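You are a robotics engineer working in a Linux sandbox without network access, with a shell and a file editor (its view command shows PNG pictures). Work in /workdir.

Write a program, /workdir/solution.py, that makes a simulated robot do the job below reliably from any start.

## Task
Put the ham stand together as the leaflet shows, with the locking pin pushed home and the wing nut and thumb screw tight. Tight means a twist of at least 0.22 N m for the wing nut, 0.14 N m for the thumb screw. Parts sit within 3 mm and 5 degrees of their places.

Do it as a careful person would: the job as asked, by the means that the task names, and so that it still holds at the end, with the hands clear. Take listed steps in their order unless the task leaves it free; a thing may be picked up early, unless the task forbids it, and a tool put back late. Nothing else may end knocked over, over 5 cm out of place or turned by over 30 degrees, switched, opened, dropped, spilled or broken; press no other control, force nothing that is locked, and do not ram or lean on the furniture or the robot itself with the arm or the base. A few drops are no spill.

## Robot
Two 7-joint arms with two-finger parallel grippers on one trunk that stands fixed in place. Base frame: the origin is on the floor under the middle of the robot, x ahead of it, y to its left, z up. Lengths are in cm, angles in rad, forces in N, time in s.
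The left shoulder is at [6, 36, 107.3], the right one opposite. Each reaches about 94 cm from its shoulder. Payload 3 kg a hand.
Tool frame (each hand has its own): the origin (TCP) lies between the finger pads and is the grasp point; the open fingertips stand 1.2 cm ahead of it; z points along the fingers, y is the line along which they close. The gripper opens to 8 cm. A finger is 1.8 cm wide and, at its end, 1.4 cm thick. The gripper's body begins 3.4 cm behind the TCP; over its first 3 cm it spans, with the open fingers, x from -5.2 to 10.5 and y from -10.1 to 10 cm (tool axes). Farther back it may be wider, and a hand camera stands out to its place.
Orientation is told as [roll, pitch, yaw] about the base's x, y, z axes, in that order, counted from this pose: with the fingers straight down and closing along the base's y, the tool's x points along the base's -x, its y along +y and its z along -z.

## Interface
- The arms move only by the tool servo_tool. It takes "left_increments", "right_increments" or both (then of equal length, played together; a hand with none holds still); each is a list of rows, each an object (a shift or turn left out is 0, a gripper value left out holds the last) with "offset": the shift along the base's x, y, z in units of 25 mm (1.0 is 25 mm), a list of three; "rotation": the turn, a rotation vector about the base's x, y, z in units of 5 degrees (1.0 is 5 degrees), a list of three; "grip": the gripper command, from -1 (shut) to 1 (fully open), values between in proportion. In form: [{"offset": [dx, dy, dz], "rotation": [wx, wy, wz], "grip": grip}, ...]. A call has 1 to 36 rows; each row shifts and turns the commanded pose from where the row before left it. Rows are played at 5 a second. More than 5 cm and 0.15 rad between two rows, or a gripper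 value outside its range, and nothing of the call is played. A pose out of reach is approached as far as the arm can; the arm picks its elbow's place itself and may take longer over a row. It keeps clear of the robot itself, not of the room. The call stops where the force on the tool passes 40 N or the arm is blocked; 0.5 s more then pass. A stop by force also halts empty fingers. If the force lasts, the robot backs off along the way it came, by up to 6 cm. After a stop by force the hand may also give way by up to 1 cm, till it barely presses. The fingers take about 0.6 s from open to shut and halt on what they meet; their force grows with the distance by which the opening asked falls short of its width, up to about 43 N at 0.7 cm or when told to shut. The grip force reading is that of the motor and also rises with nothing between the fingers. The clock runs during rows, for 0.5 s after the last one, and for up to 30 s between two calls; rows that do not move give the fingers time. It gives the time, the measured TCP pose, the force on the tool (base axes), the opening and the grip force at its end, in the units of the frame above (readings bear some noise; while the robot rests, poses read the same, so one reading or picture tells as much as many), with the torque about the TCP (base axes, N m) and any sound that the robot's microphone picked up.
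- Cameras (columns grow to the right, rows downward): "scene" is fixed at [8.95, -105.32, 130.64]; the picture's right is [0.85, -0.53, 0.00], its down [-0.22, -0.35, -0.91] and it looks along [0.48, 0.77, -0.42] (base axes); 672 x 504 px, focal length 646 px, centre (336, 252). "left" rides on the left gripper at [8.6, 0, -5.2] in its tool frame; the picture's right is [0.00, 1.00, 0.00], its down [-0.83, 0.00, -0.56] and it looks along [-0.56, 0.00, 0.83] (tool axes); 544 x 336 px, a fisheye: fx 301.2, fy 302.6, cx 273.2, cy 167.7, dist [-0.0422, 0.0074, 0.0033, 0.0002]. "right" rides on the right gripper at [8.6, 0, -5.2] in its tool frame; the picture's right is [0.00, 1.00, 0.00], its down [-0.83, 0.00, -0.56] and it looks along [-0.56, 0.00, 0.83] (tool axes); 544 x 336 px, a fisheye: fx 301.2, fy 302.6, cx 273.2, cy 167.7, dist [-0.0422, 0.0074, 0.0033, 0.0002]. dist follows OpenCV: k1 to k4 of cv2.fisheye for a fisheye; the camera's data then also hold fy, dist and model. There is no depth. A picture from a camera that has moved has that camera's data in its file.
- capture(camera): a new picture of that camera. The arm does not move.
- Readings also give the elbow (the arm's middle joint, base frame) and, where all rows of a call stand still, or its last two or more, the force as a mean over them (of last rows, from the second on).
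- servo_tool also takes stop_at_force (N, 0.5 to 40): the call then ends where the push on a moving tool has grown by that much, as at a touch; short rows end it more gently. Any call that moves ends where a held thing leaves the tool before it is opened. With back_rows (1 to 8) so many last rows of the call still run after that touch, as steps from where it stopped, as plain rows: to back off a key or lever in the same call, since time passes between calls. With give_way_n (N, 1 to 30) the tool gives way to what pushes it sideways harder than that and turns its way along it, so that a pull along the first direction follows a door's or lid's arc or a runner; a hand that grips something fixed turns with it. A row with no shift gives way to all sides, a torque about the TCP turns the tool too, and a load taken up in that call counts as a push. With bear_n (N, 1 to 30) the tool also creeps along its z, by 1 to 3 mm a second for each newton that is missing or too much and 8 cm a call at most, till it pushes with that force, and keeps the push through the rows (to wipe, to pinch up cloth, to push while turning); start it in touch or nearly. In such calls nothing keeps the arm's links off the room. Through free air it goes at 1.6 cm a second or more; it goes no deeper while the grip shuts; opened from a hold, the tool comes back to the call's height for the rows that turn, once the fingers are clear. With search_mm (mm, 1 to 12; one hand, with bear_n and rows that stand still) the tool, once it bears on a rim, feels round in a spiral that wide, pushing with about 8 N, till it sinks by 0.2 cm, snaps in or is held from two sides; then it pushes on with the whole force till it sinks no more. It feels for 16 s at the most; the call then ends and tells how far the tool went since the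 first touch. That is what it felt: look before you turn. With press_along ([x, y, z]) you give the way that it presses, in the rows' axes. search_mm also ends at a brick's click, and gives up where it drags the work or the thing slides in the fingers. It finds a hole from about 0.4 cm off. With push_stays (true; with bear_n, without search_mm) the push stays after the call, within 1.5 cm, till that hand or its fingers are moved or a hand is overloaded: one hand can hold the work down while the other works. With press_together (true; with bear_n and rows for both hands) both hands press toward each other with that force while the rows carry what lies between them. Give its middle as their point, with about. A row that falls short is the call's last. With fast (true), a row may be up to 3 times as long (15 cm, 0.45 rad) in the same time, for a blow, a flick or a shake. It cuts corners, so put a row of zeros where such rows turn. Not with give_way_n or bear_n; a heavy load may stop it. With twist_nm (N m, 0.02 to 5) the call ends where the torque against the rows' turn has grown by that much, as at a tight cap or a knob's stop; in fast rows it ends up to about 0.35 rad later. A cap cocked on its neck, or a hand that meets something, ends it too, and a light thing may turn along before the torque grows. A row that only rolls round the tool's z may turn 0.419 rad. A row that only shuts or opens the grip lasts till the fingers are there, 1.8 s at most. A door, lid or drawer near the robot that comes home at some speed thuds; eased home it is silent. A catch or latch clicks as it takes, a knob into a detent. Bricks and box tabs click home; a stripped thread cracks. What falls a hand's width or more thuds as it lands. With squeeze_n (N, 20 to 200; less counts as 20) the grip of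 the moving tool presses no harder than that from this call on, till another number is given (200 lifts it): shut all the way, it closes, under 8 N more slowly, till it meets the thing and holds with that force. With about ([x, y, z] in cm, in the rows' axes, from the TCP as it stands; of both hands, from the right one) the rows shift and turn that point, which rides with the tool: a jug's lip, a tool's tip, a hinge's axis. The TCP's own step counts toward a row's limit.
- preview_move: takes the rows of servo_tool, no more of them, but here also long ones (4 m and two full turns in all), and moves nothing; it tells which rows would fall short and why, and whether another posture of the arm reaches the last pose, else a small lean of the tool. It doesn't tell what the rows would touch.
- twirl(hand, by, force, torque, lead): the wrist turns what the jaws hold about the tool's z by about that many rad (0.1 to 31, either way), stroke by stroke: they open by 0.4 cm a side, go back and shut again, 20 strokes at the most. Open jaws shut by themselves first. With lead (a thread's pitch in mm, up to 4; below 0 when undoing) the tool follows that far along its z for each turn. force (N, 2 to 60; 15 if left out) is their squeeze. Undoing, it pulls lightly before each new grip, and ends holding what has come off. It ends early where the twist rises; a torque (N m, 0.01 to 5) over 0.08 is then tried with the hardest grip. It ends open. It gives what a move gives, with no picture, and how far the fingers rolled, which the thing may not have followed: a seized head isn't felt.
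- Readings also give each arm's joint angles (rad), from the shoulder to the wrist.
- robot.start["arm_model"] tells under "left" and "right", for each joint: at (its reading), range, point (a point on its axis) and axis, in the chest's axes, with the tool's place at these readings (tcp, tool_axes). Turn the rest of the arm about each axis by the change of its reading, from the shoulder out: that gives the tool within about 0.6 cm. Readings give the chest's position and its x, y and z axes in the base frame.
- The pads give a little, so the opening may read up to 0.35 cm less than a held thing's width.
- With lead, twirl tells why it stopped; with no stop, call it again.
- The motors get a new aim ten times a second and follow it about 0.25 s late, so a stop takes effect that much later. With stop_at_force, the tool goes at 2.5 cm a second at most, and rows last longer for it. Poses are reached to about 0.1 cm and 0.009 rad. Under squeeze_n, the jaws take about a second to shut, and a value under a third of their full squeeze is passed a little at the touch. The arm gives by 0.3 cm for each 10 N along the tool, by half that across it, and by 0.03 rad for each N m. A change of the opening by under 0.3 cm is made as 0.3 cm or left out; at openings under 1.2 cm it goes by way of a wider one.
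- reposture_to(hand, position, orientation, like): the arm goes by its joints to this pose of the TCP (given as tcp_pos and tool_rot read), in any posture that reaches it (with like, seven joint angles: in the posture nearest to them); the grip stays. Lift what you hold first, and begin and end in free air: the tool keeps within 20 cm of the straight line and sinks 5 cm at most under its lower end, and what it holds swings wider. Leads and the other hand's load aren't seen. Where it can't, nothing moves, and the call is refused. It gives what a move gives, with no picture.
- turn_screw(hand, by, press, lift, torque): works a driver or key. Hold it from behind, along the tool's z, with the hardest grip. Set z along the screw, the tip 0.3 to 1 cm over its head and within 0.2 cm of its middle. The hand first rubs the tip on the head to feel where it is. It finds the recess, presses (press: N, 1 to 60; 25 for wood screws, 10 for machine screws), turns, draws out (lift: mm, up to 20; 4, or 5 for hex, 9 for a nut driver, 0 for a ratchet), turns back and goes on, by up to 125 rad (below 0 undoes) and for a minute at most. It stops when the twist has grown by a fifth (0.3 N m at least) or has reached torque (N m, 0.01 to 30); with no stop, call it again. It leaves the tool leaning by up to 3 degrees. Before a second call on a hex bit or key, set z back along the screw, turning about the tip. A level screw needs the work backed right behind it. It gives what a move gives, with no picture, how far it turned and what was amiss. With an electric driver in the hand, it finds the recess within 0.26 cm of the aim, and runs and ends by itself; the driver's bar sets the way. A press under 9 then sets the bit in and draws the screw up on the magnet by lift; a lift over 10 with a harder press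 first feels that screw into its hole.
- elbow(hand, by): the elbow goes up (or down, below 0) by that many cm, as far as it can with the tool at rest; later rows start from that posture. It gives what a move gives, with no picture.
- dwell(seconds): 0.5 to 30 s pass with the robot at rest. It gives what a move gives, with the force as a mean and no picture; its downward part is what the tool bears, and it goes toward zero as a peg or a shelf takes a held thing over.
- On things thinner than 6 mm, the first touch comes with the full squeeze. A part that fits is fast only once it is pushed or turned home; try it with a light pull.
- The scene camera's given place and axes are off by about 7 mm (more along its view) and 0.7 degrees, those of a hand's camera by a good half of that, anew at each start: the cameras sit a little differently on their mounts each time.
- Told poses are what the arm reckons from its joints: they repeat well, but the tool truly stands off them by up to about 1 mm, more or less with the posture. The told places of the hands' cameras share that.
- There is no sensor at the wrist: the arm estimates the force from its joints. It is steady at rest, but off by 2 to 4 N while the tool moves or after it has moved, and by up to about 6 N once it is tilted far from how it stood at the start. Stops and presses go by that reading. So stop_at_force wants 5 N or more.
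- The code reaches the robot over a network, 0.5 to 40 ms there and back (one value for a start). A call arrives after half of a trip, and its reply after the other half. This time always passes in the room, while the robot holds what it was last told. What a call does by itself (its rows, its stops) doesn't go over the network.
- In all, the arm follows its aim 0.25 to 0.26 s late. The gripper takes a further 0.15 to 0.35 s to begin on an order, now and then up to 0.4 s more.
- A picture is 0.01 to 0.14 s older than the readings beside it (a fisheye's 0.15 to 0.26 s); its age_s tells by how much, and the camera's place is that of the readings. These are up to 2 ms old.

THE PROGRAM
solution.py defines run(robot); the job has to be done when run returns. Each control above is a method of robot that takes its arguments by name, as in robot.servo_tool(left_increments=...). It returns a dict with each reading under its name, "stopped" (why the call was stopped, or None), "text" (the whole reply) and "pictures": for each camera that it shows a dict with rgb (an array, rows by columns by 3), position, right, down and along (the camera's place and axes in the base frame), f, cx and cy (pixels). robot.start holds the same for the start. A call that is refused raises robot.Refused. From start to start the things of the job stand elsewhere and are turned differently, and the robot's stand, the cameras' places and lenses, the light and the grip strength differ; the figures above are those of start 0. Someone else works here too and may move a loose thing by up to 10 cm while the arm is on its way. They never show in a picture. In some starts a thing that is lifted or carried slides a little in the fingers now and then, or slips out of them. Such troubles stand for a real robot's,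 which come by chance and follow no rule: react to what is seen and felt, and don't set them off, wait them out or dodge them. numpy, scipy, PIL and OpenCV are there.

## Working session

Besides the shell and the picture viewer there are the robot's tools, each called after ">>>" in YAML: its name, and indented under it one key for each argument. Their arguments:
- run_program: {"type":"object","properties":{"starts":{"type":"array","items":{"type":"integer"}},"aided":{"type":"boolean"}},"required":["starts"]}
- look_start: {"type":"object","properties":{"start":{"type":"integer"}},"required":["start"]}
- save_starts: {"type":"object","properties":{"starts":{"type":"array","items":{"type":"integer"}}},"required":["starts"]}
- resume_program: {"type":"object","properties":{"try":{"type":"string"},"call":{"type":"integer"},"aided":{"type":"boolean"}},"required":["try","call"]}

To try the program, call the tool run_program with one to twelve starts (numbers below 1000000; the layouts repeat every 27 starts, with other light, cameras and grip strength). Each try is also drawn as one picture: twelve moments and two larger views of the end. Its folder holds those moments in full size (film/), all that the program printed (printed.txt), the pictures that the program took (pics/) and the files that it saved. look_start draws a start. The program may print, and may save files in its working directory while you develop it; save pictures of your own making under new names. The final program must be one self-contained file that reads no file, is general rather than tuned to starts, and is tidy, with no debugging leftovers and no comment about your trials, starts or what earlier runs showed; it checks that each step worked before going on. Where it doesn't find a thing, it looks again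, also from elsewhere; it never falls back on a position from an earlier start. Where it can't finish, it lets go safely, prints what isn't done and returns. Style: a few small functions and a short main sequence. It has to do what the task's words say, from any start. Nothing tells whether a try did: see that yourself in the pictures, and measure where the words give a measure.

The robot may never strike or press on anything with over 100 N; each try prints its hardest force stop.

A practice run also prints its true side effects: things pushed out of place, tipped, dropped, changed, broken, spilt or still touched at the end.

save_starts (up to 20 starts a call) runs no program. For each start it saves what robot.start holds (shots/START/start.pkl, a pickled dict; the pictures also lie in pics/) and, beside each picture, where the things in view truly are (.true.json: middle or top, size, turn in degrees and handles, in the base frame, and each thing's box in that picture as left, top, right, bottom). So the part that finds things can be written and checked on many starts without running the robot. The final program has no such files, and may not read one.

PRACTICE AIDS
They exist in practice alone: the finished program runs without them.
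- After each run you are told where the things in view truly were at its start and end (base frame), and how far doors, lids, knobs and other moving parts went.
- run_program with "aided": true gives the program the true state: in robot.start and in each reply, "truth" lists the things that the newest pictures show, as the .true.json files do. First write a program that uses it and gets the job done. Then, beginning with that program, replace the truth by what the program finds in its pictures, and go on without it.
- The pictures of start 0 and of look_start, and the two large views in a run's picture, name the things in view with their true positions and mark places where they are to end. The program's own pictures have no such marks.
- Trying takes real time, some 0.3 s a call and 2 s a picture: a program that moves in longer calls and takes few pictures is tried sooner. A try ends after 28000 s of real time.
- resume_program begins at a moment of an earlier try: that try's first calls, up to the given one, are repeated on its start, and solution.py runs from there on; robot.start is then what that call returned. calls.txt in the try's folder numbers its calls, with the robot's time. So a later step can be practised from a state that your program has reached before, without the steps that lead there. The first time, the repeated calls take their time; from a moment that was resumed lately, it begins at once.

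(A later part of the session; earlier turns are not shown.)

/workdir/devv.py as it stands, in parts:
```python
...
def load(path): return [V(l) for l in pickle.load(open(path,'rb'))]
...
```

View /tmp/a.png

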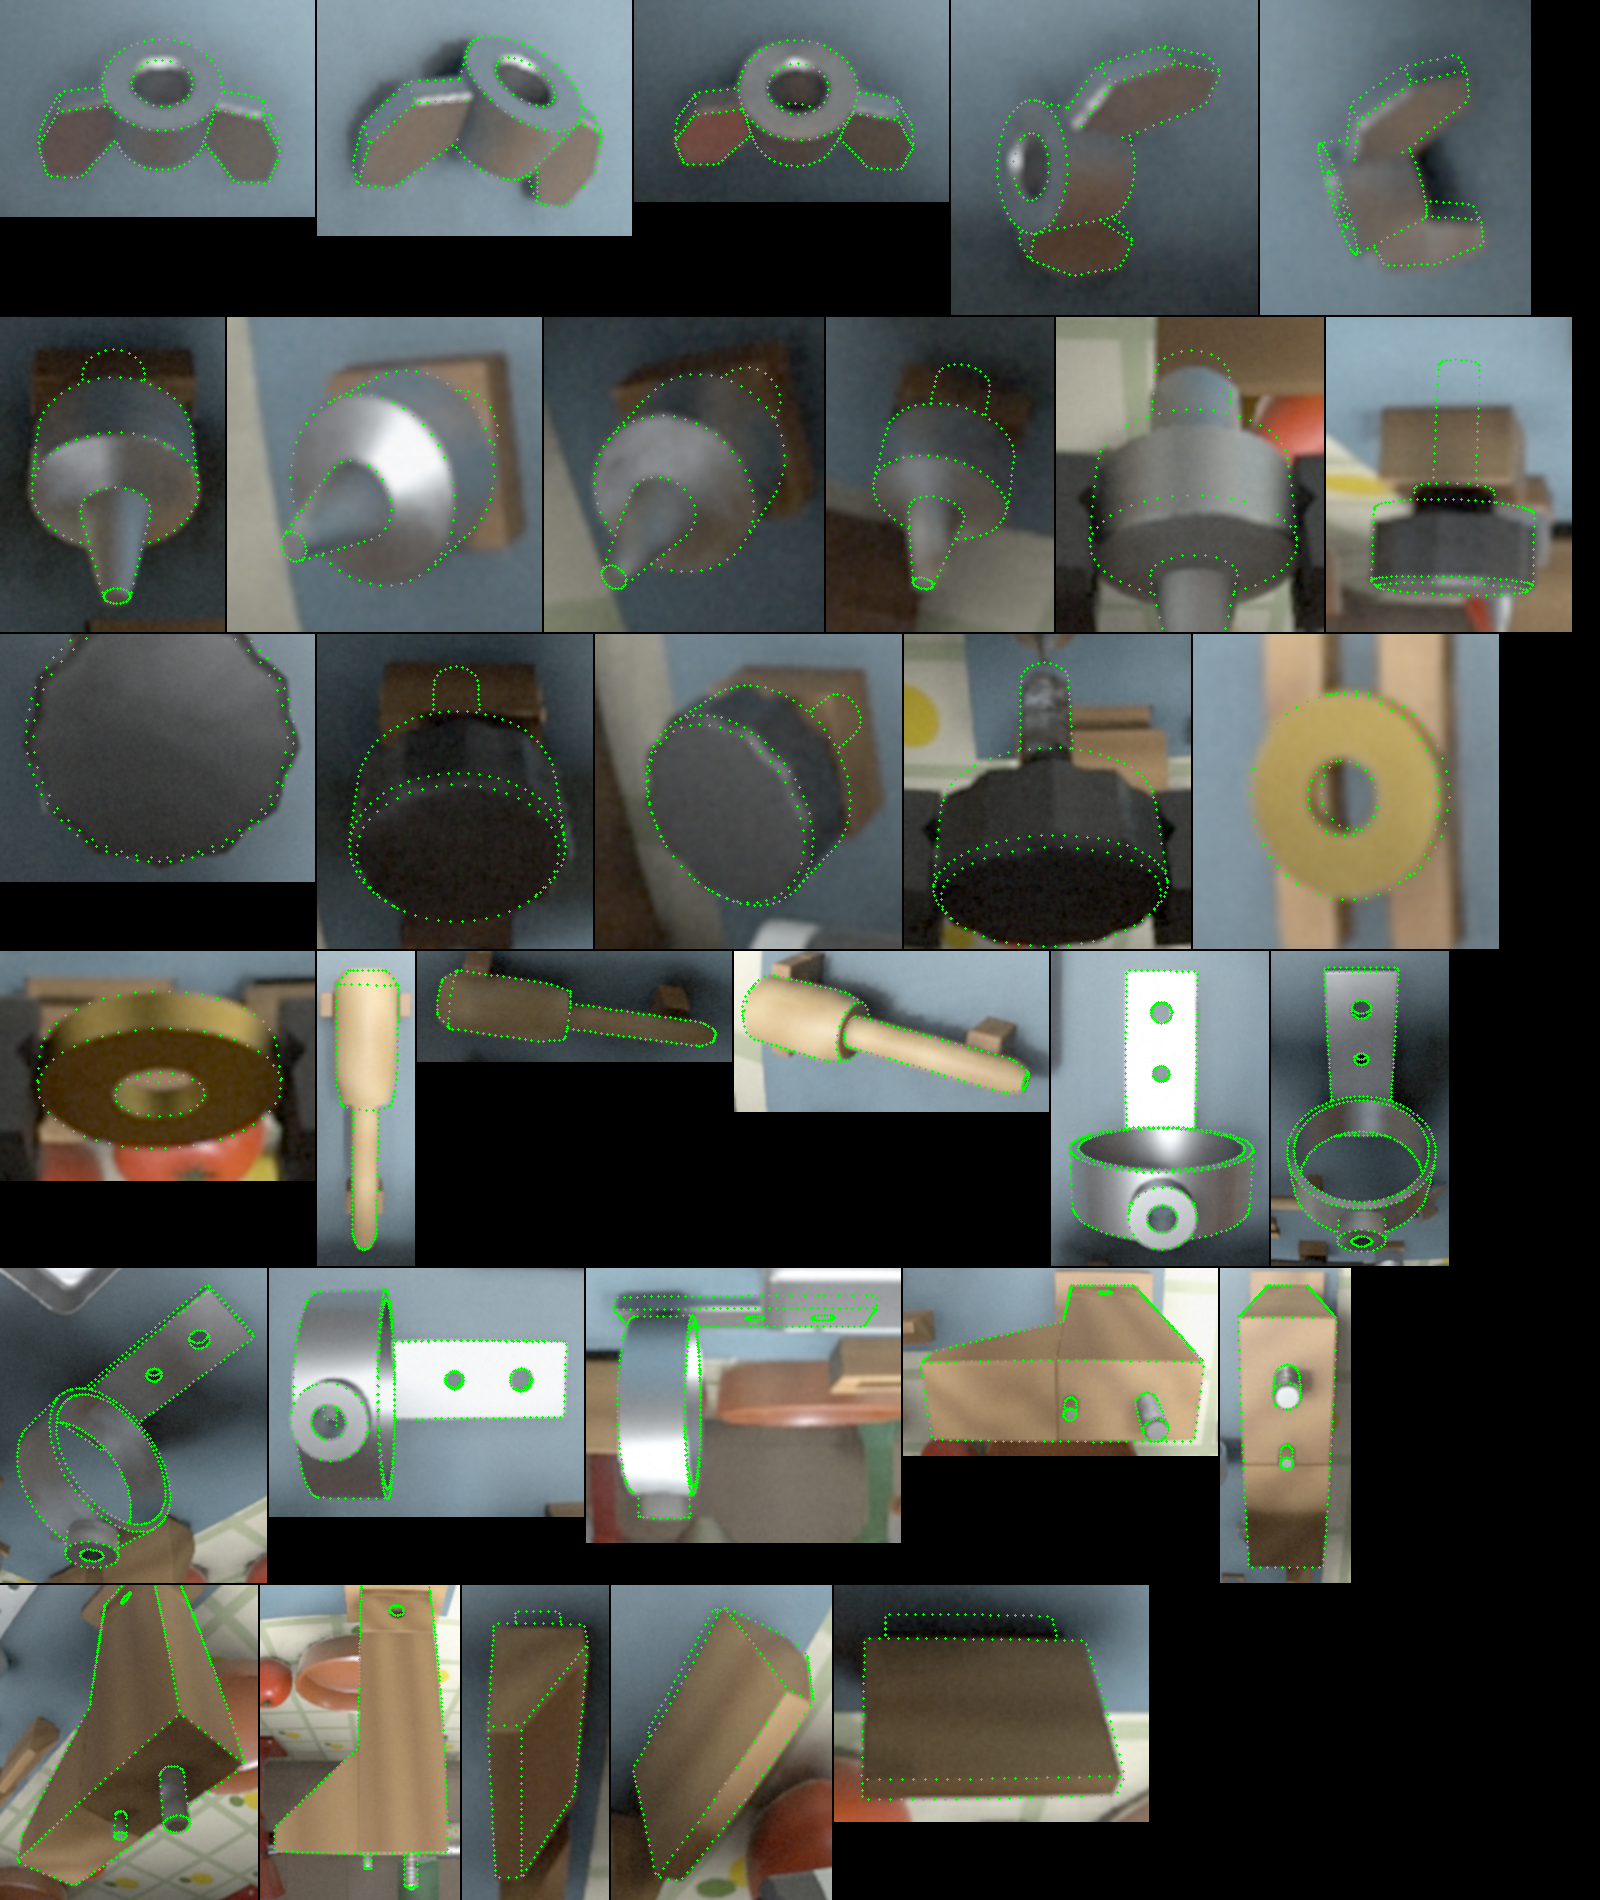

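```bash
cd /workdir; ls; cat src/a_geo.py; cat dev.py; cat devv.py
```

```text
__pycache__
cam.py
dev.py
devv.py
off0.pkl
off1.pkl
pics
runs
shots
solution.py
src
start0
t1.py
t2.py
t3.py
tab.py
"""Puts the ham stand together as its leaflet shows.  Lengths in cm; a pose is a 4 x 4 matrix."""
import itertools

import cv2
import numpy as np
from scipy.spatial import ConvexHull
from scipy.spatial.transform import Rotation

X, Y, Z = np.eye(3)


# ---------------------------------------------------------------- poses

def pose(at=(0, 0, 0), axes=None):
    out = np.eye(4)
    out[:3, 3] = at
    if axes is not None:
        out[:3, :3] = axes
    return out


def shift(x=0., y=0., z=0.):
    return pose((x, y, z))


def turn(axis, degrees):
    return pose(axes=Rotation.from_rotvec(unit(axis) * np.radians(degrees)).as_matrix())


def unit(v):
    return v / (np.linalg.norm(v, axis=-1, keepdims=True) + 1e-12)


def inv(p):
    return pose(-p[:3, 3] @ p[:3, :3], p[:3, :3].T)


def carry(p, points):
    return np.asarray(points) @ p[:3, :3].T + p[:3, 3]


def nudge(p, step):
    """The pose shifted by step[:3] and turned about its own origin by the rotation vector step[3:]."""
    return pose(p[:3, 3] + step[:3], Rotation.from_rotvec(step[3:]).as_matrix() @ p[:3, :3])


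def gap(a, b):
    """The step that nudges pose a into pose b."""
    return np.r_[b[:3, 3] - a[:3, 3], Rotation.from_matrix(b[:3, :3] @ a[:3, :3].T).as_rotvec()]


def apart(a, b):
    """Distance in cm and angle in degrees between two poses."""
    step = gap(a, b)
    return np.linalg.norm(step[:3]), np.degrees(np.linalg.norm(step[3:]))


def heading(p):
    return np.degrees(np.arctan2(p[1, 0], p[0, 0]))


# ---------------------------------------------------------------- shapes

def box(x0, x1, y0, y1, z0, z1):
    return np.array(list(itertools.product((x0, x1), (y0, y1), (z0, z1))), float)


def lathe(*profile, at=np.eye(4), n=24):
    """A round body about z from (radius, height) pairs."""
    a = (np.arange(n) + .5) * 2 * np.pi / n
    return carry(at, np.vstack([np.c_[r * np.cos(a), r * np.sin(a), np.full(n, h)] for r, h in profile]))


def prism(axis, lo, hi, *outline):
    """An outline in the other two axes, drawn out along one axis."""
    return np.array([np.insert(np.array(p, float), axis, w) for p in outline for w in (lo, hi)])


class Convex:
    def __init__(self, points):
        self.hull = ConvexHull(points)
        self.planes = self.hull.equations[np.unique(self.hull.equations.round(4) + 0., axis=0, return_index=True)[1]]

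    def depth(self, points):
        """How far points lie outside (above 0) or inside."""
        return (points @ self.planes[:, :3].T + self.planes[:, 3]).max(-1)

    def span(self, points, rays):
        """Where rays enter and leave."""
        out = points @ self.planes[:, :3].T + self.planes[:, 3]
        rate = rays @ self.planes[:, :3].T + 1e-9
        t = -out / rate
        return np.where(rate < 0, t, 0).max(1).clip(0), np.where(rate > 0, t, 1e9).min(1)

    def edges(self, step):
        """Rows of place, direction, the normals of both faces and the length that the row stands for."""
        hull = self.hull
        for face, (corners, others) in enumerate(zip(hull.simplices, hull.neighbors)):
            for k, other in enumerate(others):
                m, n = hull.equations[[face, other], :3]
                if face < other and m @ n < .9995:
                    a, b = hull.points[np.delete(corners, k)]
                    count = max(1, round(np.linalg.norm(b - a) / step))
                    for t in (np.arange(count) + .5) / count:
                        yield np.r_[a + t * (b - a), unit(b - a), m, n, np.linalg.norm(b - a) / count]


class Shape:
    """Convex bodies less convex hollows, with the edges that a camera can see of them."""

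    def __init__(self, bodies, hollows=(), step=.3):
        self.bodies, self.hollows = [Convex(b) for b in bodies], [Convex(h) for h in hollows]
        self.corners = np.vstack(bodies)
        self.middle = (self.corners.min(0) + self.corners.max(0)) / 2
        self.radius = np.linalg.norm(self.corners - self.middle, axis=1).max()
        rows = np.array([row for c in self.bodies + self.hollows for row in c.edges(step)])
        at, way, m = rows[:, :3], rows[:, 3:6], rows[:, 6:9]
        ring = [at + .015 * (np.cos(a) * m + np.sin(a) * np.cross(way, m)) for a in np.arange(.05, 6.3, np.pi / 18)]
        filled = np.mean([self.depth(p) < 0 for p in ring], 0)
        sharp = abs(filled - .5) > .07
        keep = (filled > .02) & (filled < .98) & (sharp | ((m * rows[:, 9:12]).sum(1) > .85))
        self.rows, self.sharp = rows[keep], sharp[keep]

    def depth(self, points):
        depth = np.min([b.depth(points) for b in self.bodies], 0)
        return np.max([depth] + [-h.depth(points) for h in self.hollows], 0)

    def hides(self, points, eye):
        rays = unit(eye - points)
        start = points + .04 * rays
        hollows = [h.span(start, rays) for h in self.hollows]
        hidden = np.zeros(len(points), bool)
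        for body in self.bodies:
            enter, leave = body.span(start, rays)
            for lo, hi in hollows * 2:
                enter = np.where((lo <= enter + .01) & (hi > enter), hi, enter)
            hidden |= (leave > enter + .02) & (enter < np.linalg.norm(eye - points, axis=1))
        return hidden

    def outline(self, eye):
        """The edge rows seen from a place in the shape's own frame."""
        toward = eye - self.rows[:, :3]
        rim = ((toward * self.rows[:, 6:9]).sum(1) > 0) != ((toward * self.rows[:, 9:12]).sum(1) > 0)
        rows = self.rows[self.sharp | rim]
        return rows[~self.hides(rows[:, :3], eye)]

import numpy as np, time, os, pickle
from scipy.spatial.transform import Rotation as Rot
R0=np.diag([-1.,1,-1])
def rot(ax,a): return Rot.from_rotvec(np.array(ax,float)*a).as_matrix()
def down(yaw=0,pitch=0,roll=0): return rot([0,0,1],np.radians(yaw))@rot([0,1,0],np.radians(pitch))@rot([1,0,0],np.radians(roll))@R0
class B:
    def __init__(s,robot): s.r=robot; s.s=dict(robot.start); s.n=0; s.log=[]; s.truth={}; s.up(robot.start)
    def up(s,r):
        s.s.update(r)
        for t in r.get('truth',[]): s.truth[t['name']]=t
        return r
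    def pose(s,h): return np.array(s.s[h+'_tcp_pos']), Rot.from_euler('xyz',s.s[h+'_tool_rot']).as_matrix()@R0
    def rep(s,what,h,r):
        print(what,h[0],s.s[h+'_tcp_pos'],s.s[h+'_tool_rot'],'F',s.s[h+'_contact_force'],'T',s.s[h+'_wrist_torque'],'w',s.s[h+'_grip_width'],s.s[h+'_finger_force'],r['stopped'] or '',*s.extra(r))
    def extra(s,r): return [l for l in r['text'].split('\n') if not l.startswith(('left','right','chest','clock'))]
    def move(s,h,p,R=None,step=3.5,quiet=False,**kw):
        p0,Ra=s.pose(h); R=Ra if R is None else R; d=np.array(p)-p0; w=Rot.from_matrix(R@Ra.T).as_rotvec()
        n=int(max(1,np.ceil(np.linalg.norm(d)/step),np.ceil(np.linalg.norm(w)/.14)))
        rows=[dict(offset=list(d/n/2.5),rotation=list(np.degrees(w)/n/5))]*n
        r=s.up(s.r.servo_tool(**{h+'_increments':rows},**kw))
        e=np.linalg.norm(s.pose(h)[0]-p); ea=np.linalg.norm(Rot.from_matrix(R@s.pose(h)[1].T).as_rotvec())
        if not quiet or e>.3 or ea>.03: s.rep('move(%.2f %.3f)'%(e,ea),h,r)
        return r
    def rel(s,h,d,**kw): return s.move(h,s.pose(h)[0]+np.array(d),**kw)
    def grip(s,h,w,**kw):
        r=s.up(s.r.servo_tool(**{h+'_increments':[dict(grip=w/4-1),{}]},**kw)); s.rep('grip',h,r); return r
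    def cap(s,h,tag=''):
        s.up(s.r.dwell(seconds=.5)); r=s.up(s.r.capture(camera=h))
        s.log.append(dict(hand=h,tag=tag,pic=r['pictures'][h],state={k:v for k,v in s.s.items() if k not in('pictures','arm_model')})); return r
    def view(s,h,target,dist,R,tag=''):
        along=R@np.array([-.563,0,.826]); c=np.array(target)-along*dist
        s.move(h,c-R@np.array([8.6,0,-5.2]),R,quiet=True); return s.cap(h,tag)
    def save(s): pickle.dump(s.log,open('log.pkl','wb'))
def sheet(L,ids,f='/tmp/a.png',k=1.5,cols=2,flip=False,gamma=1):
    from PIL import Image, ImageDraw
    w,h=int(544*k),int(336*k)
    W=Image.new('RGB',(w*cols,h*((len(ids)+cols-1)//cols)))
    for j,i in enumerate(ids):
        a=L[i]['pic']['rgb']; a=(255*(a/255.)**gamma).astype(np.uint8)
        im=Image.fromarray(a[::-1,::-1] if flip else a).resize((w,h),Image.BICUBIC); ImageDraw.Draw(im).text((3,3),f"{i} {L[i].get('tag','')}",fill=(255,0,255))
        W.paste(im,(w*(j%cols),h*(j//cols)))
    W.save(f)
import sys,pickle,numpy as np,cv2
from PIL import Image,ImageDraw
from scipy.optimize import least_squares
exec(open('/workdir/src/a_geo.py').read())
DOWN=turn(Y,180)
MOUNT=pose((8.63,0,-5.18),np.array([[0,1,0],[-.8268,0,-.5625],[-.5625,0,.8268]]).T)
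MOUNT[:3,:3]=Rotation.from_matrix(MOUNT[:3,:3]).as_matrix()
def toolpose(d,h): return pose(d[h+'_tcp_pos'],Rotation.from_euler('xyz',d[h+'_tool_rot']).as_matrix()@DOWN[:3,:3])
class V:
    G=1; lens={'left':np.zeros(3),'right':np.zeros(3)}
    off={'left':np.zeros(6),'right':np.zeros(6)}
    def __init__(s,l):
        s.h=l['hand']; s.pic=l['pic']; s.tool=toolpose(l['state'],s.h); s.state=l['state']; s.rgb=s.pic['rgb']; s.tag=l.get('tag')
        s.img=cv2.GaussianBlur((s.rgb.astype(np.float32)/255+1e-3)**V.G*255,(0,0),.7)
    @property
    def cam(s): return s.tool@nudge(MOUNT,V.off[s.h])
    def proj(s,P):
        q=carry(inv(s.cam),P); r=np.hypot(q[...,0],q[...,1])+1e-12; t=np.arctan2(r,q[...,2]); k=s.pic['dist']; pic=s.pic
        d=t*(1+k[0]*t**2+k[1]*t**4+k[2]*t**6+k[3]*t**8)/r
        L=V.lens[s.h]; d=d*(1+L[0]); return np.stack([pic['f']*d*q[...,0]+pic['cx']+L[1],pic['fy']*d*q[...,1]+pic['cy']+L[2]],-1)
    def ray(s,uv):
        pic=s.pic; uv=np.asarray(uv,float); x=(uv[...,0]-pic['cx'])/pic['f']; y=(uv[...,1]-pic['cy'])/pic['fy']; d=np.hypot(x,y)+1e-12; t=d.copy(); k=pic['dist']
        for _ in range(8): t=d/(1+k[0]*t**2+k[1]*t**4+k[2]*t**6+k[3]*t**8)
        return s.cam[:3,3],np.stack([np.sin(t)*x/d,np.sin(t)*y/d,np.cos(t)],-1)@s.cam[:3,:3].T
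    def ortho(s,T,ra,rb,res=.02,gamma=1,grid=1):
        "picture of plane z=0 of frame T with grid"
        A,Bv=np.meshgrid(np.arange(*ra,res),np.arange(rb[1],rb[0],-res)); uv=s.proj(carry(T,np.stack([A,Bv,0*A],-1))).astype(np.float32)
        a=cv2.remap(s.rgb,uv[...,0],uv[...,1],cv2.INTER_CUBIC); im=Image.fromarray((255*(a/255.)**gamma).astype(np.uint8)); d=ImageDraw.Draw(im)
        for x in np.arange(np.ceil(ra[0]/grid)*grid,ra[1],grid):
            d.text(((x-ra[0])/res+2,0),'%g'%x,fill=(255,0,255))
            for y in np.arange(np.ceil(rb[0]/grid)*grid,rb[1],grid):
                u,v=(x-ra[0])/res,(rb[1]-y)/res; d.line([u-3,v,u+3,v],fill=(0,255,0)); d.line([u,v-3,u,v+3],fill=(0,255,0)); d.text((0,v),'%g'%y,fill=(255,0,255))
        return im
    def overlay(s,items,k=4,pad=12,size=None,gamma=.7,dots=True):
        uv=[s.proj(carry(T,sh.outline(carry(inv(T),s.cam[:3,3]))[:,:3])) for sh,T in items]; uv=np.vstack(uv)
        ok=(uv>=0).all(1)&(uv<(544,336)).all(1); uv=uv[ok]
        if not len(uv): return Image.new('RGB',(10,10))
        lo=np.maximum(uv.min(0)-pad,0).astype(int); hi=np.minimum(uv.max(0)+pad,(544,336)).astype(int)
        if size: k=size/max(hi-lo)
        a=(255*(s.rgb[lo[1]:hi[1],lo[0]:hi[0]]/255.)**gamma).astype(np.uint8)
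        im=Image.fromarray(a).resize((int((hi[0]-lo[0])*k),int((hi[1]-lo[1])*k)),Image.BICUBIC); d=ImageDraw.Draw(im)
        if dots:
            for u,v in (uv-lo+.5)*k: d.ellipse([u-1,v-1,u+1,v+1],fill=(0,255,0))
        return im
    def match(s,sh,T,reach):
        rows=sh.outline(carry(inv(T),s.cam[:3,3])); P=carry(T,rows[:,:3]); uv=s.proj(P); t=unit(s.proj(P+.01*rows[:,3:6]@T[:3,:3].T)-uv); n=t[:,::-1]*(1,-1)
        ok=(uv>4).all(1)&(uv<(540,332)).all(1); rows,uv,n,t=rows[ok],uv[ok],n[ok],t[ok]
        if not len(uv): return rows,uv,n,np.zeros(0)
        o=np.arange(-reach-1,reach+1.01,.5); prof=0
        for a in (-1,0,1):
            q=(uv[:,None]+o[None,:,None]*n[:,None]+a*t[:,None]).astype(np.float32); prof=prof+cv2.remap(s.img,q[...,0],q[...,1],cv2.INTER_CUBIC)/3
        g=np.linalg.norm(prof[:,2:]-prof[:,:-2],axis=2)/(2*np.sqrt(prof.mean((1,2))+8))[:,None]; c=g[:,1:-1]; oo=o[2:-2]
        sc=np.where((c>=g[:,:-2])&(c>g[:,2:]),np.sqrt(c)*np.exp(-(oo/reach)**2),0); j=sc.argmax(1); i=np.arange(len(j))
        a,b,cc=g[i,j],g[i,j+1],g[i,j+2]; d=oo[j]+.25*(a-cc)/np.minimum(a-2*b+cc,-1e-6); w=np.where(sc[i,j]>0,b/(b+.4),0)*(b>.12)
        return rows,uv+d[:,None].clip(-reach-1,reach+1)*n,n,w
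def load(path): return [V(l) for l in pickle.load(open(path,'rb'))]
def tile(ims,f='/tmp/a.png',width=1600):
    x=y=h=0; pos=[]
    for im in ims:
        if x+im.width>width: x=0;y+=h+2;h=0
        pos.append((x,y)); x+=im.width+2; h=max(h,im.height)
    W=Image.new('RGB',(width,y+h))
    for im,p in zip(ims,pos): W.paste(im,p)
    W.save(f)
def gfit(build,x0,sd,reaches=(6,4,3,2,1.5,1.5),verbose=True,names=None):
    """build(x)-> list of (view,shape,pose); may set V.off. Dimensions are followed through nearest edge rows."""
    x=np.array(x0,float); sd=np.array(sd,float); x0=x.copy()
    for reach in reaches:
        items=build(x); M=[v.match(sh,T,reach) for v,sh,T in items]
        def res(items2):
            out=[]
            for (v,sh,T),(_,sh0,_),(rows,uv,n,w) in zip(items2,items,M):
                P=rows[:,:3]
                if sh is not sh0 and len(P):
                    from scipy.spatial import cKDTree
                    key=lambda r:np.c_[r[:,:3],.3*(r[:,6:9]+r[:,9:12])]
                    q=sh.rows[cKDTree(key(sh.rows)).query(key(rows))[1]]; d=q[:,:3]-P; d-=q[:,3:6]*(d*q[:,3:6]).sum(1)[:,None]; d[np.linalg.norm(d,axis=1)>.02]=0; P=P+d
                out.append(((v.proj(carry(T,P))-uv)*n).sum(1))
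            return np.concatenate(out)
        r=res(items); w=np.concatenate([m[3] for m in M]); J=[]
        for k in range(len(x)):
            y=x.copy(); y[k]+=1e-3; J.append((res(build(y))-r)/1e-3)
        J=np.array(J).T; dx=np.zeros(len(x))
        for _ in range(8):
            e=r+J@dx; W=w/(1+(e/(reach/4))**2)**2; H=J.T@(J*W[:,None])+np.diag(1/sd**2)
            dx=np.linalg.solve(H,-J.T@(W*r)-(x-x0)/sd**2)
        x=x+dx
    build(x)
    if verbose:
        print('n',len(r),'inl',(abs(e[w>0])<.7).mean().round(2),'med',np.median(abs(e[w>0])).round(2))
        if names: print(' '.join('%s=%.3f(%.3f)'%z for z in zip(names,x,np.sqrt(np.diag(np.linalg.inv(H))))))
    return x
```

```bash
cd /workdir; cat t3.py; cat solution.py; ls runs shots/0 shots/0/pics; python -c "
import json;d=json.load(open('shots/0/pics/000_scene.true.json'));print(json.dumps(d)[:5000])"
```

```text
from devv import *
from functools import lru_cache
Vs=load('runs/005_start0/log.pkl');Ws=load('runs/006_start0/log.pkl'); U=load('runs/007_start0/log.pkl')
V.off=pickle.load(open('off0.pkl','rb')); V.G=1.5
def at(x,y,z): return shift(x,y,z)@turn(Z,-90)
ims=[]
def fit(fn,dims,T,views,sdT=(.2,.2,.2,.02,.02,.03),reaches=(4,3,2,2,1.5),show=3,inhand=()):
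    fn=lru_cache(None)(fn); n=len(dims); views=list(views)
    def build(x):
        sh=fn(*x[:n]); P=nudge(T,x[n:n+6]); out=[(v,sh,nudge(P,np.r_[x[n+6+3*i:n+9+3*i],0,0,0])) for i,v in enumerate(views)]
        m=n+6+3*len(views)
        return out+[(v,sh,nudge(v.tool@G,x[m+6*i:m+6*i+6])) for i,(v,G) in enumerate(inhand)]
    x=gfit(build,list(dims.values())+[0]*(6+3*len(views)+6*len(inhand)),[.15]*n+list(sdT)+[.03]*3*len(views)+[.1,.05,.1,.02,.02,.02]*len(inhand),reaches=reaches,verbose=False)
    print(' '.join('%s=%.2f'%z for z in zip(dims,x)),'pose',x[n:n+3].round(2),np.degrees(x[n+3:n+6]).round(1))
    it=build(x); ims.extend(v.overlay([(s,P)],size=315,gamma=.6) for v,s,P in it[:show]+it[len(views):])
def nut(r0,r1,h,hr,t,ax,az,bx,bz,cx,cz,dx,ez):
    return Shape([lathe((r0,0),(r1,h))]+[prism(1,-t,t,(s*.7,az-.2),(s*ax,az),(s*bx,bz),(s*cx,cz),(s*dx,cz),(s*.7,ez)) for s in (1,-1)],[lathe((hr,0),(hr,h))],step=.12)
fit(nut,dict(r0=.95,r1=.75,h=1.25,hr=.45,t=.15,ax=1.55,az=.45,bx=2,bz=1.5,cx=1.95,cz=2.3,dx=1.3,ez=1.2),shift(71.7,20.2,82.1)@turn(Z,88)@turn(X,118)@shift(z=-1.15),[U[18],Ws[9],U[21],U[19],U[20],U[27],U[14],Ws[14]],sdT=(.2,.2,.1,.05,.05,.05),show=5)
def spike(sr,z1,br,z2,z3,cr,tr): return Shape([lathe((sr,0),(sr,z1)),lathe((br,z1),(br,z2),(cr,z3)),lathe((cr,z3),(tr,4.6))],step=.15)
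fit(spike,dict(sr=.55,z1=1.5,br=1.2,z2=2.6,z3=3,cr=.45,tr=.1),at(69.5,12.5,80.6),[Ws[14],U[18],U[21],U[19],U[13],U[14],Ws[18]],sdT=(.1,.1,.03,.01,.01,.001),inhand=[(Ws[15],shift(z=2.93)@DOWN)],show=4)
def screw(sr,z1,nr,z2,hr,z3,tr): return Shape([lathe((sr,0),(sr,z1)),lathe((nr,z1),(nr,z2)),lathe((hr,z2),(hr,z3),(tr,4.2))],step=.15)
fit(screw,dict(sr=.38,z1=2.3,nr=.75,z2=2.8,hr=1.47,z3=4,tr=1.3),at(63,12.5,80.4),[U[27],Ws[14],Ws[18],U[22],U[23],U[19],U[25]],sdT=(.1,.1,.03,.01,.01,.001),inhand=[(Ws[19],shift(z=4.02)@DOWN)],show=4)
def washer(r,hr,h): return Shape([lathe((r,0),(r,h))],[lathe((hr,0),(hr,h))],step=.15)
fit(washer,dict(r=1.25,hr=.45,h=.4),at(58.5,16.2,82.2),[U[22],U[27],Ws[22],Ws[18],U[23],U[19]],sdT=(.1,.1,.03,.01,.01,.001),inhand=[(Ws[23],shift(z=.86)@DOWN)],show=1)
def pin(r,sr,a,b,c,er,tr,tl): return Shape([lathe((er,-4.85),(r,a),(r,b),(r-.15,c),at=turn(X,-90)),lathe((sr,c),(sr,tl),(tr,4.85),at=turn(X,-90))],step=.2)
fit(pin,dict(r=1,sr=.45,a=-4.4,b=-1.3,c=-.55,er=.7,tr=.3,tl=4.3),at(60.65,22,83.2),[U[22],U[23],U[19],Ws[26],Ws[18],U[14]],sdT=(.1,.1,.05,.01,.01,.02),show=3)
def collar(t,x1,r1,x2,r2,rx,rw,R,Ri,rz,br,top,hr):
    a=shift(rx,0,rz)@turn(Y,90)
    return Shape([box(-4.75,4.75,-1.5,1.5,0,t),lathe((R,-rw),(R,rw),at=a,n=48),lathe((br,rz+Ri+.1),(br,top),at=shift(rx))],[lathe((r1,0),(r1,t),at=shift(x1)),lathe((r2,0),(r2,t),at=shift(x2)),lathe((Ri,-rw),(Ri,rw),at=a,n=48),lathe((hr,rz+2.5),(hr,top),at=shift(rx))],step=.25)
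fit(collar,dict(t=.3,x1=-2.95,r1=.47,x2=-.35,r2=.37,rx=3,rw=1.15,R=3.35,Ri=3.05,rz=3.65,br=.95,top=7.9,hr=.42),at(67,31.5,81.4),[U[i] for i in (10,11,12,14,26,13,18,20,23,27)],sdT=(.1,.1,.03,.005,.005,.02),show=5)
def upright(hz,hz2,sx,sr,dx,dr,dz,pz,pr,top):
    return Shape([box(-2.5,2.5,-1.5,1.5,0,top),prism(1,-1.5,1.5,(2.5,hz),(7.2,hz2),(7.2,top),(2.5,top)),lathe((sr,top),(sr,22.1),at=shift(sx)),lathe((dr,top),(dr,dz),at=shift(dx))],[lathe((pr,-1.5),(pr,1.5),at=shift(z=pz)@turn(X,90))],step=.3)
fit(upright,dict(hz=14.1,hz2=18.7,sx=-.5,sr=.4,dx=2.05,dr=.28,dz=20.9,pz=4.25,pr=.5,top=20),at(75,39.45,81.4),U[:5],sdT=(.1,.1,.03,.005,.005,.02),show=4)
def block(z1,yt,h): return Shape([prism(0,-3,3,(-1.3,0),(1.3,0),(1.3,z1),(yt,h),(-1.3,h)),box(-2.45,2.45,-.7,.7,-1.7,0)],step=.25)
fit(block,dict(z1=1.1,yt=-.5,h=4.5),at(76.4,22.5,82.2),[U[i] for i in (20,19,21,18,12,13,25)]+[Ws[9],Ws[10]],sdT=(.1,.1,.1,.01,.01,.02),show=3)
tile(ims)
import sys; sys.path.insert(0,'/workdir')
from dev import *
def run(robot):
    b=B(robot)
    try: go(b)
    finally: b.save()
L,R='left','right'
def go(b):
    b.move(R,[42,-45,112],down(0))
    b.move(L,[55,30,114],down(0))
    for t,d,yaw,p in (([75,38,101.5],15,0,10),([75,38,101.5],15,-90,10),([75,38,101.5],15,-50,-15),([75,38,97],22,0,-45),([75,38,88],24,0,-25)):
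        b.view(L,t,d,down(yaw,p),'upright')
    b.move(L,[62,38,110],down(0)); b.move(L,[75,38,108],down(-90)); b.grip(L,5)
    b.move(L,[75,38,100.4],down(-90),step=1,stop_at_force=8); b.grip(L,0,squeeze_n=60)
    assert abs(b.s['left_grip_width']-2.9)<.2
    b.rel(L,[0,0,4],step=1); b.move(L,[75,38,112],down(-90)); b.cap(L,'held')
    a=np.radians(-86.26); c=np.array([63.9,-13.55])+(-13.5+1.4)*np.array([np.cos(a),np.sin(a)])
    b.move(L,[*c,112],down(-86.3))
    b.view(R,[63,0,98],25,down(20,-50),'upright foot')
    b.move(L,[*c,106.6],down(-86.3)); b.cap(L,'over socket')
    b.move(L,[*c,102],down(-86.3),step=1,stop_at_force=8)
    r=b.up(b.r.servo_tool(left_increments=[{}]*10,bear_n=10,search_mm=5)); b.rep('search',L,r)
    b.cap(L,'socket'); b.cap(R,'socket'); print(b.truth['upright arm'])
    b.move(R,[42,-45,112],down(0))
    b.grip(L,5); b.rel(L,[0,0,10]); b.grip(L,8); b.move(L,[60,30,112],down(-90))
    for t,d,yaw,p in (([67,31,85],17,-90,25),([67,31,85],17,-90,-10),([67,31,85],17,-45,-10),([67,31,85],17,0,-20),([67,31,85],17,0,25),([58.7,37.5,82.5],17,0,25),([58.7,37.5,82.5],17,0,-10),([58.7,37.5,82.5],17,-80,0)):
        b.view(L,t,d,down(yaw,p),'collar/dish')
    b.move(L,[60,30,102],down(0))
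    for t,d,yaw,p in (([71.7,20.2,82],16,0,10),([71.7,20.2,82],17,-70,0),([76,22,84],19,-90,-10),([76,20,84],18,0,-15),([60,22,83],16,0,20),([60,22,83],17,-80,-5),([75,39,83],16,0,0)):
        b.view(L,t,d,down(yaw,p),'nut/block/pin')
    b.move(L,[60,30,105],down(0)); b.move(L,[45,36,110],down(0))
    b.view(L,[66,22,83],25,down(0,-45),'front')
    b.view(L,[66,32,83],25,down(0,-45),'front')
    b.view(L,[60,16,83],17,down(0,-45),'front')
runs:
002_start1
004_start0
005_start0
006_start0
007_start0

shots/0:
pics
start.pkl

shots/0/pics:
000_left.json
000_left.png
000_left.true.json
000_right.json
000_right.png
000_right.true.json
000_scene.json
000_scene.png
000_scene.true.json
{"time_s": 0.0, "things": [{"name": "ham stand base", "centre": [63.9, -13.6, 83.5], "size": [40.0, 15.0, 7.0], "yaw": -86.0, "tilt": 0, "foot_top_z": [80.0, 87.0], "box": [226, 204, 404, 324]}, {"name": "upright arm", "centre": [75.0, 37.1, 92.4], "size": [9.7, 3.0, 22.1], "yaw": -90.0, "tilt": 0, "foot_top_z": [81.4, 103.5], "box": [228, 89, 258, 174]}, {"name": "locking pin", "centre": [60.6, 22.0, 83.2], "size": [2.0, 9.7, 2.0], "yaw": -90.0, "tilt": 0, "foot_top_z": [82.2, 84.2], "box": [196, 196, 239, 210]}, {"name": "cradle block", "centre": [76.4, 22.5, 83.6], "size": [6.0, 2.6, 6.2], "yaw": -90.0, "tilt": 0, "foot_top_z": [80.5, 86.7], "box": [269, 171, 286, 199]}, {"name": "cradle block", "centre": [76.4, 14.5, 83.6], "size": [6.0, 2.6, 6.2], "yaw": -90.0, "tilt": 0, "foot_top_z": [80.5, 86.7], "box": [285, 179, 309, 209]}, {"name": "steel spike", "centre": [69.5, 12.5, 82.9], "size": [2.4, 2.4, 4.6], "yaw": -90.0, "tilt": 0, "foot_top_z": [80.6, 85.2], "box": [269, 197, 278, 206]}, {"name": "drip dish", "centre": [58.7, 37.5, 82.4], "size": [11.0, 7.0, 2.0], "yaw": -90.0, "tilt": 0, "foot_top_z":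 [81.4, 83.4], "box": [163, 176, 207, 200]}, {"name": "hoof collar", "centre": [67.0, 31.5, 85.3], "size": [9.5, 6.7, 7.9], "yaw": -90.0, "tilt": 0, "foot_top_z": [81.4, 89.3], "box": [214, 162, 247, 197]}, {"name": "brass washer", "centre": [58.5, 16.2, 82.4], "size": [2.5, 2.5, 0.4], "yaw": -90.0, "tilt": 0, "foot_top_z": [82.2, 82.6], "box": [214, 211, 226, 217]}, {"name": "wing nut", "centre": [71.7, 20.2, 82.1], "size": [4.0, 1.9, 2.3], "yaw": 88.0, "tilt": 118, "foot_top_z": [80.7, 83.5], "box": [261, 194, 272, 202]}, {"name": "thumb screw", "centre": [63.0, 12.5, 82.5], "size": [3.0, 3.0, 4.2], "yaw": -90.0, "tilt": 0, "foot_top_z": [80.4, 84.6], "box": [239, 203, 254, 215]}, {"name": "ham stand parts board", "centre": [66.5, 27.0, 81.7], "size": [35.0, 25.0, 3.4], "yaw": -90.0, "tilt": 0, "foot_top_z": [80.0, 83.4], "box": [156, 169, 319, 238]}, {"name": "coffee pot", "centre": [64.0, 58.0, 90.0], "size": [15.4, 10.0, 20.0], "yaw": -40.0, "tilt": 0, "foot_top_z": [80.0, 100.0], "handles": [[69.3, 53.5, 92.0]], "box": [141, 97, 202, 178]}]}
```

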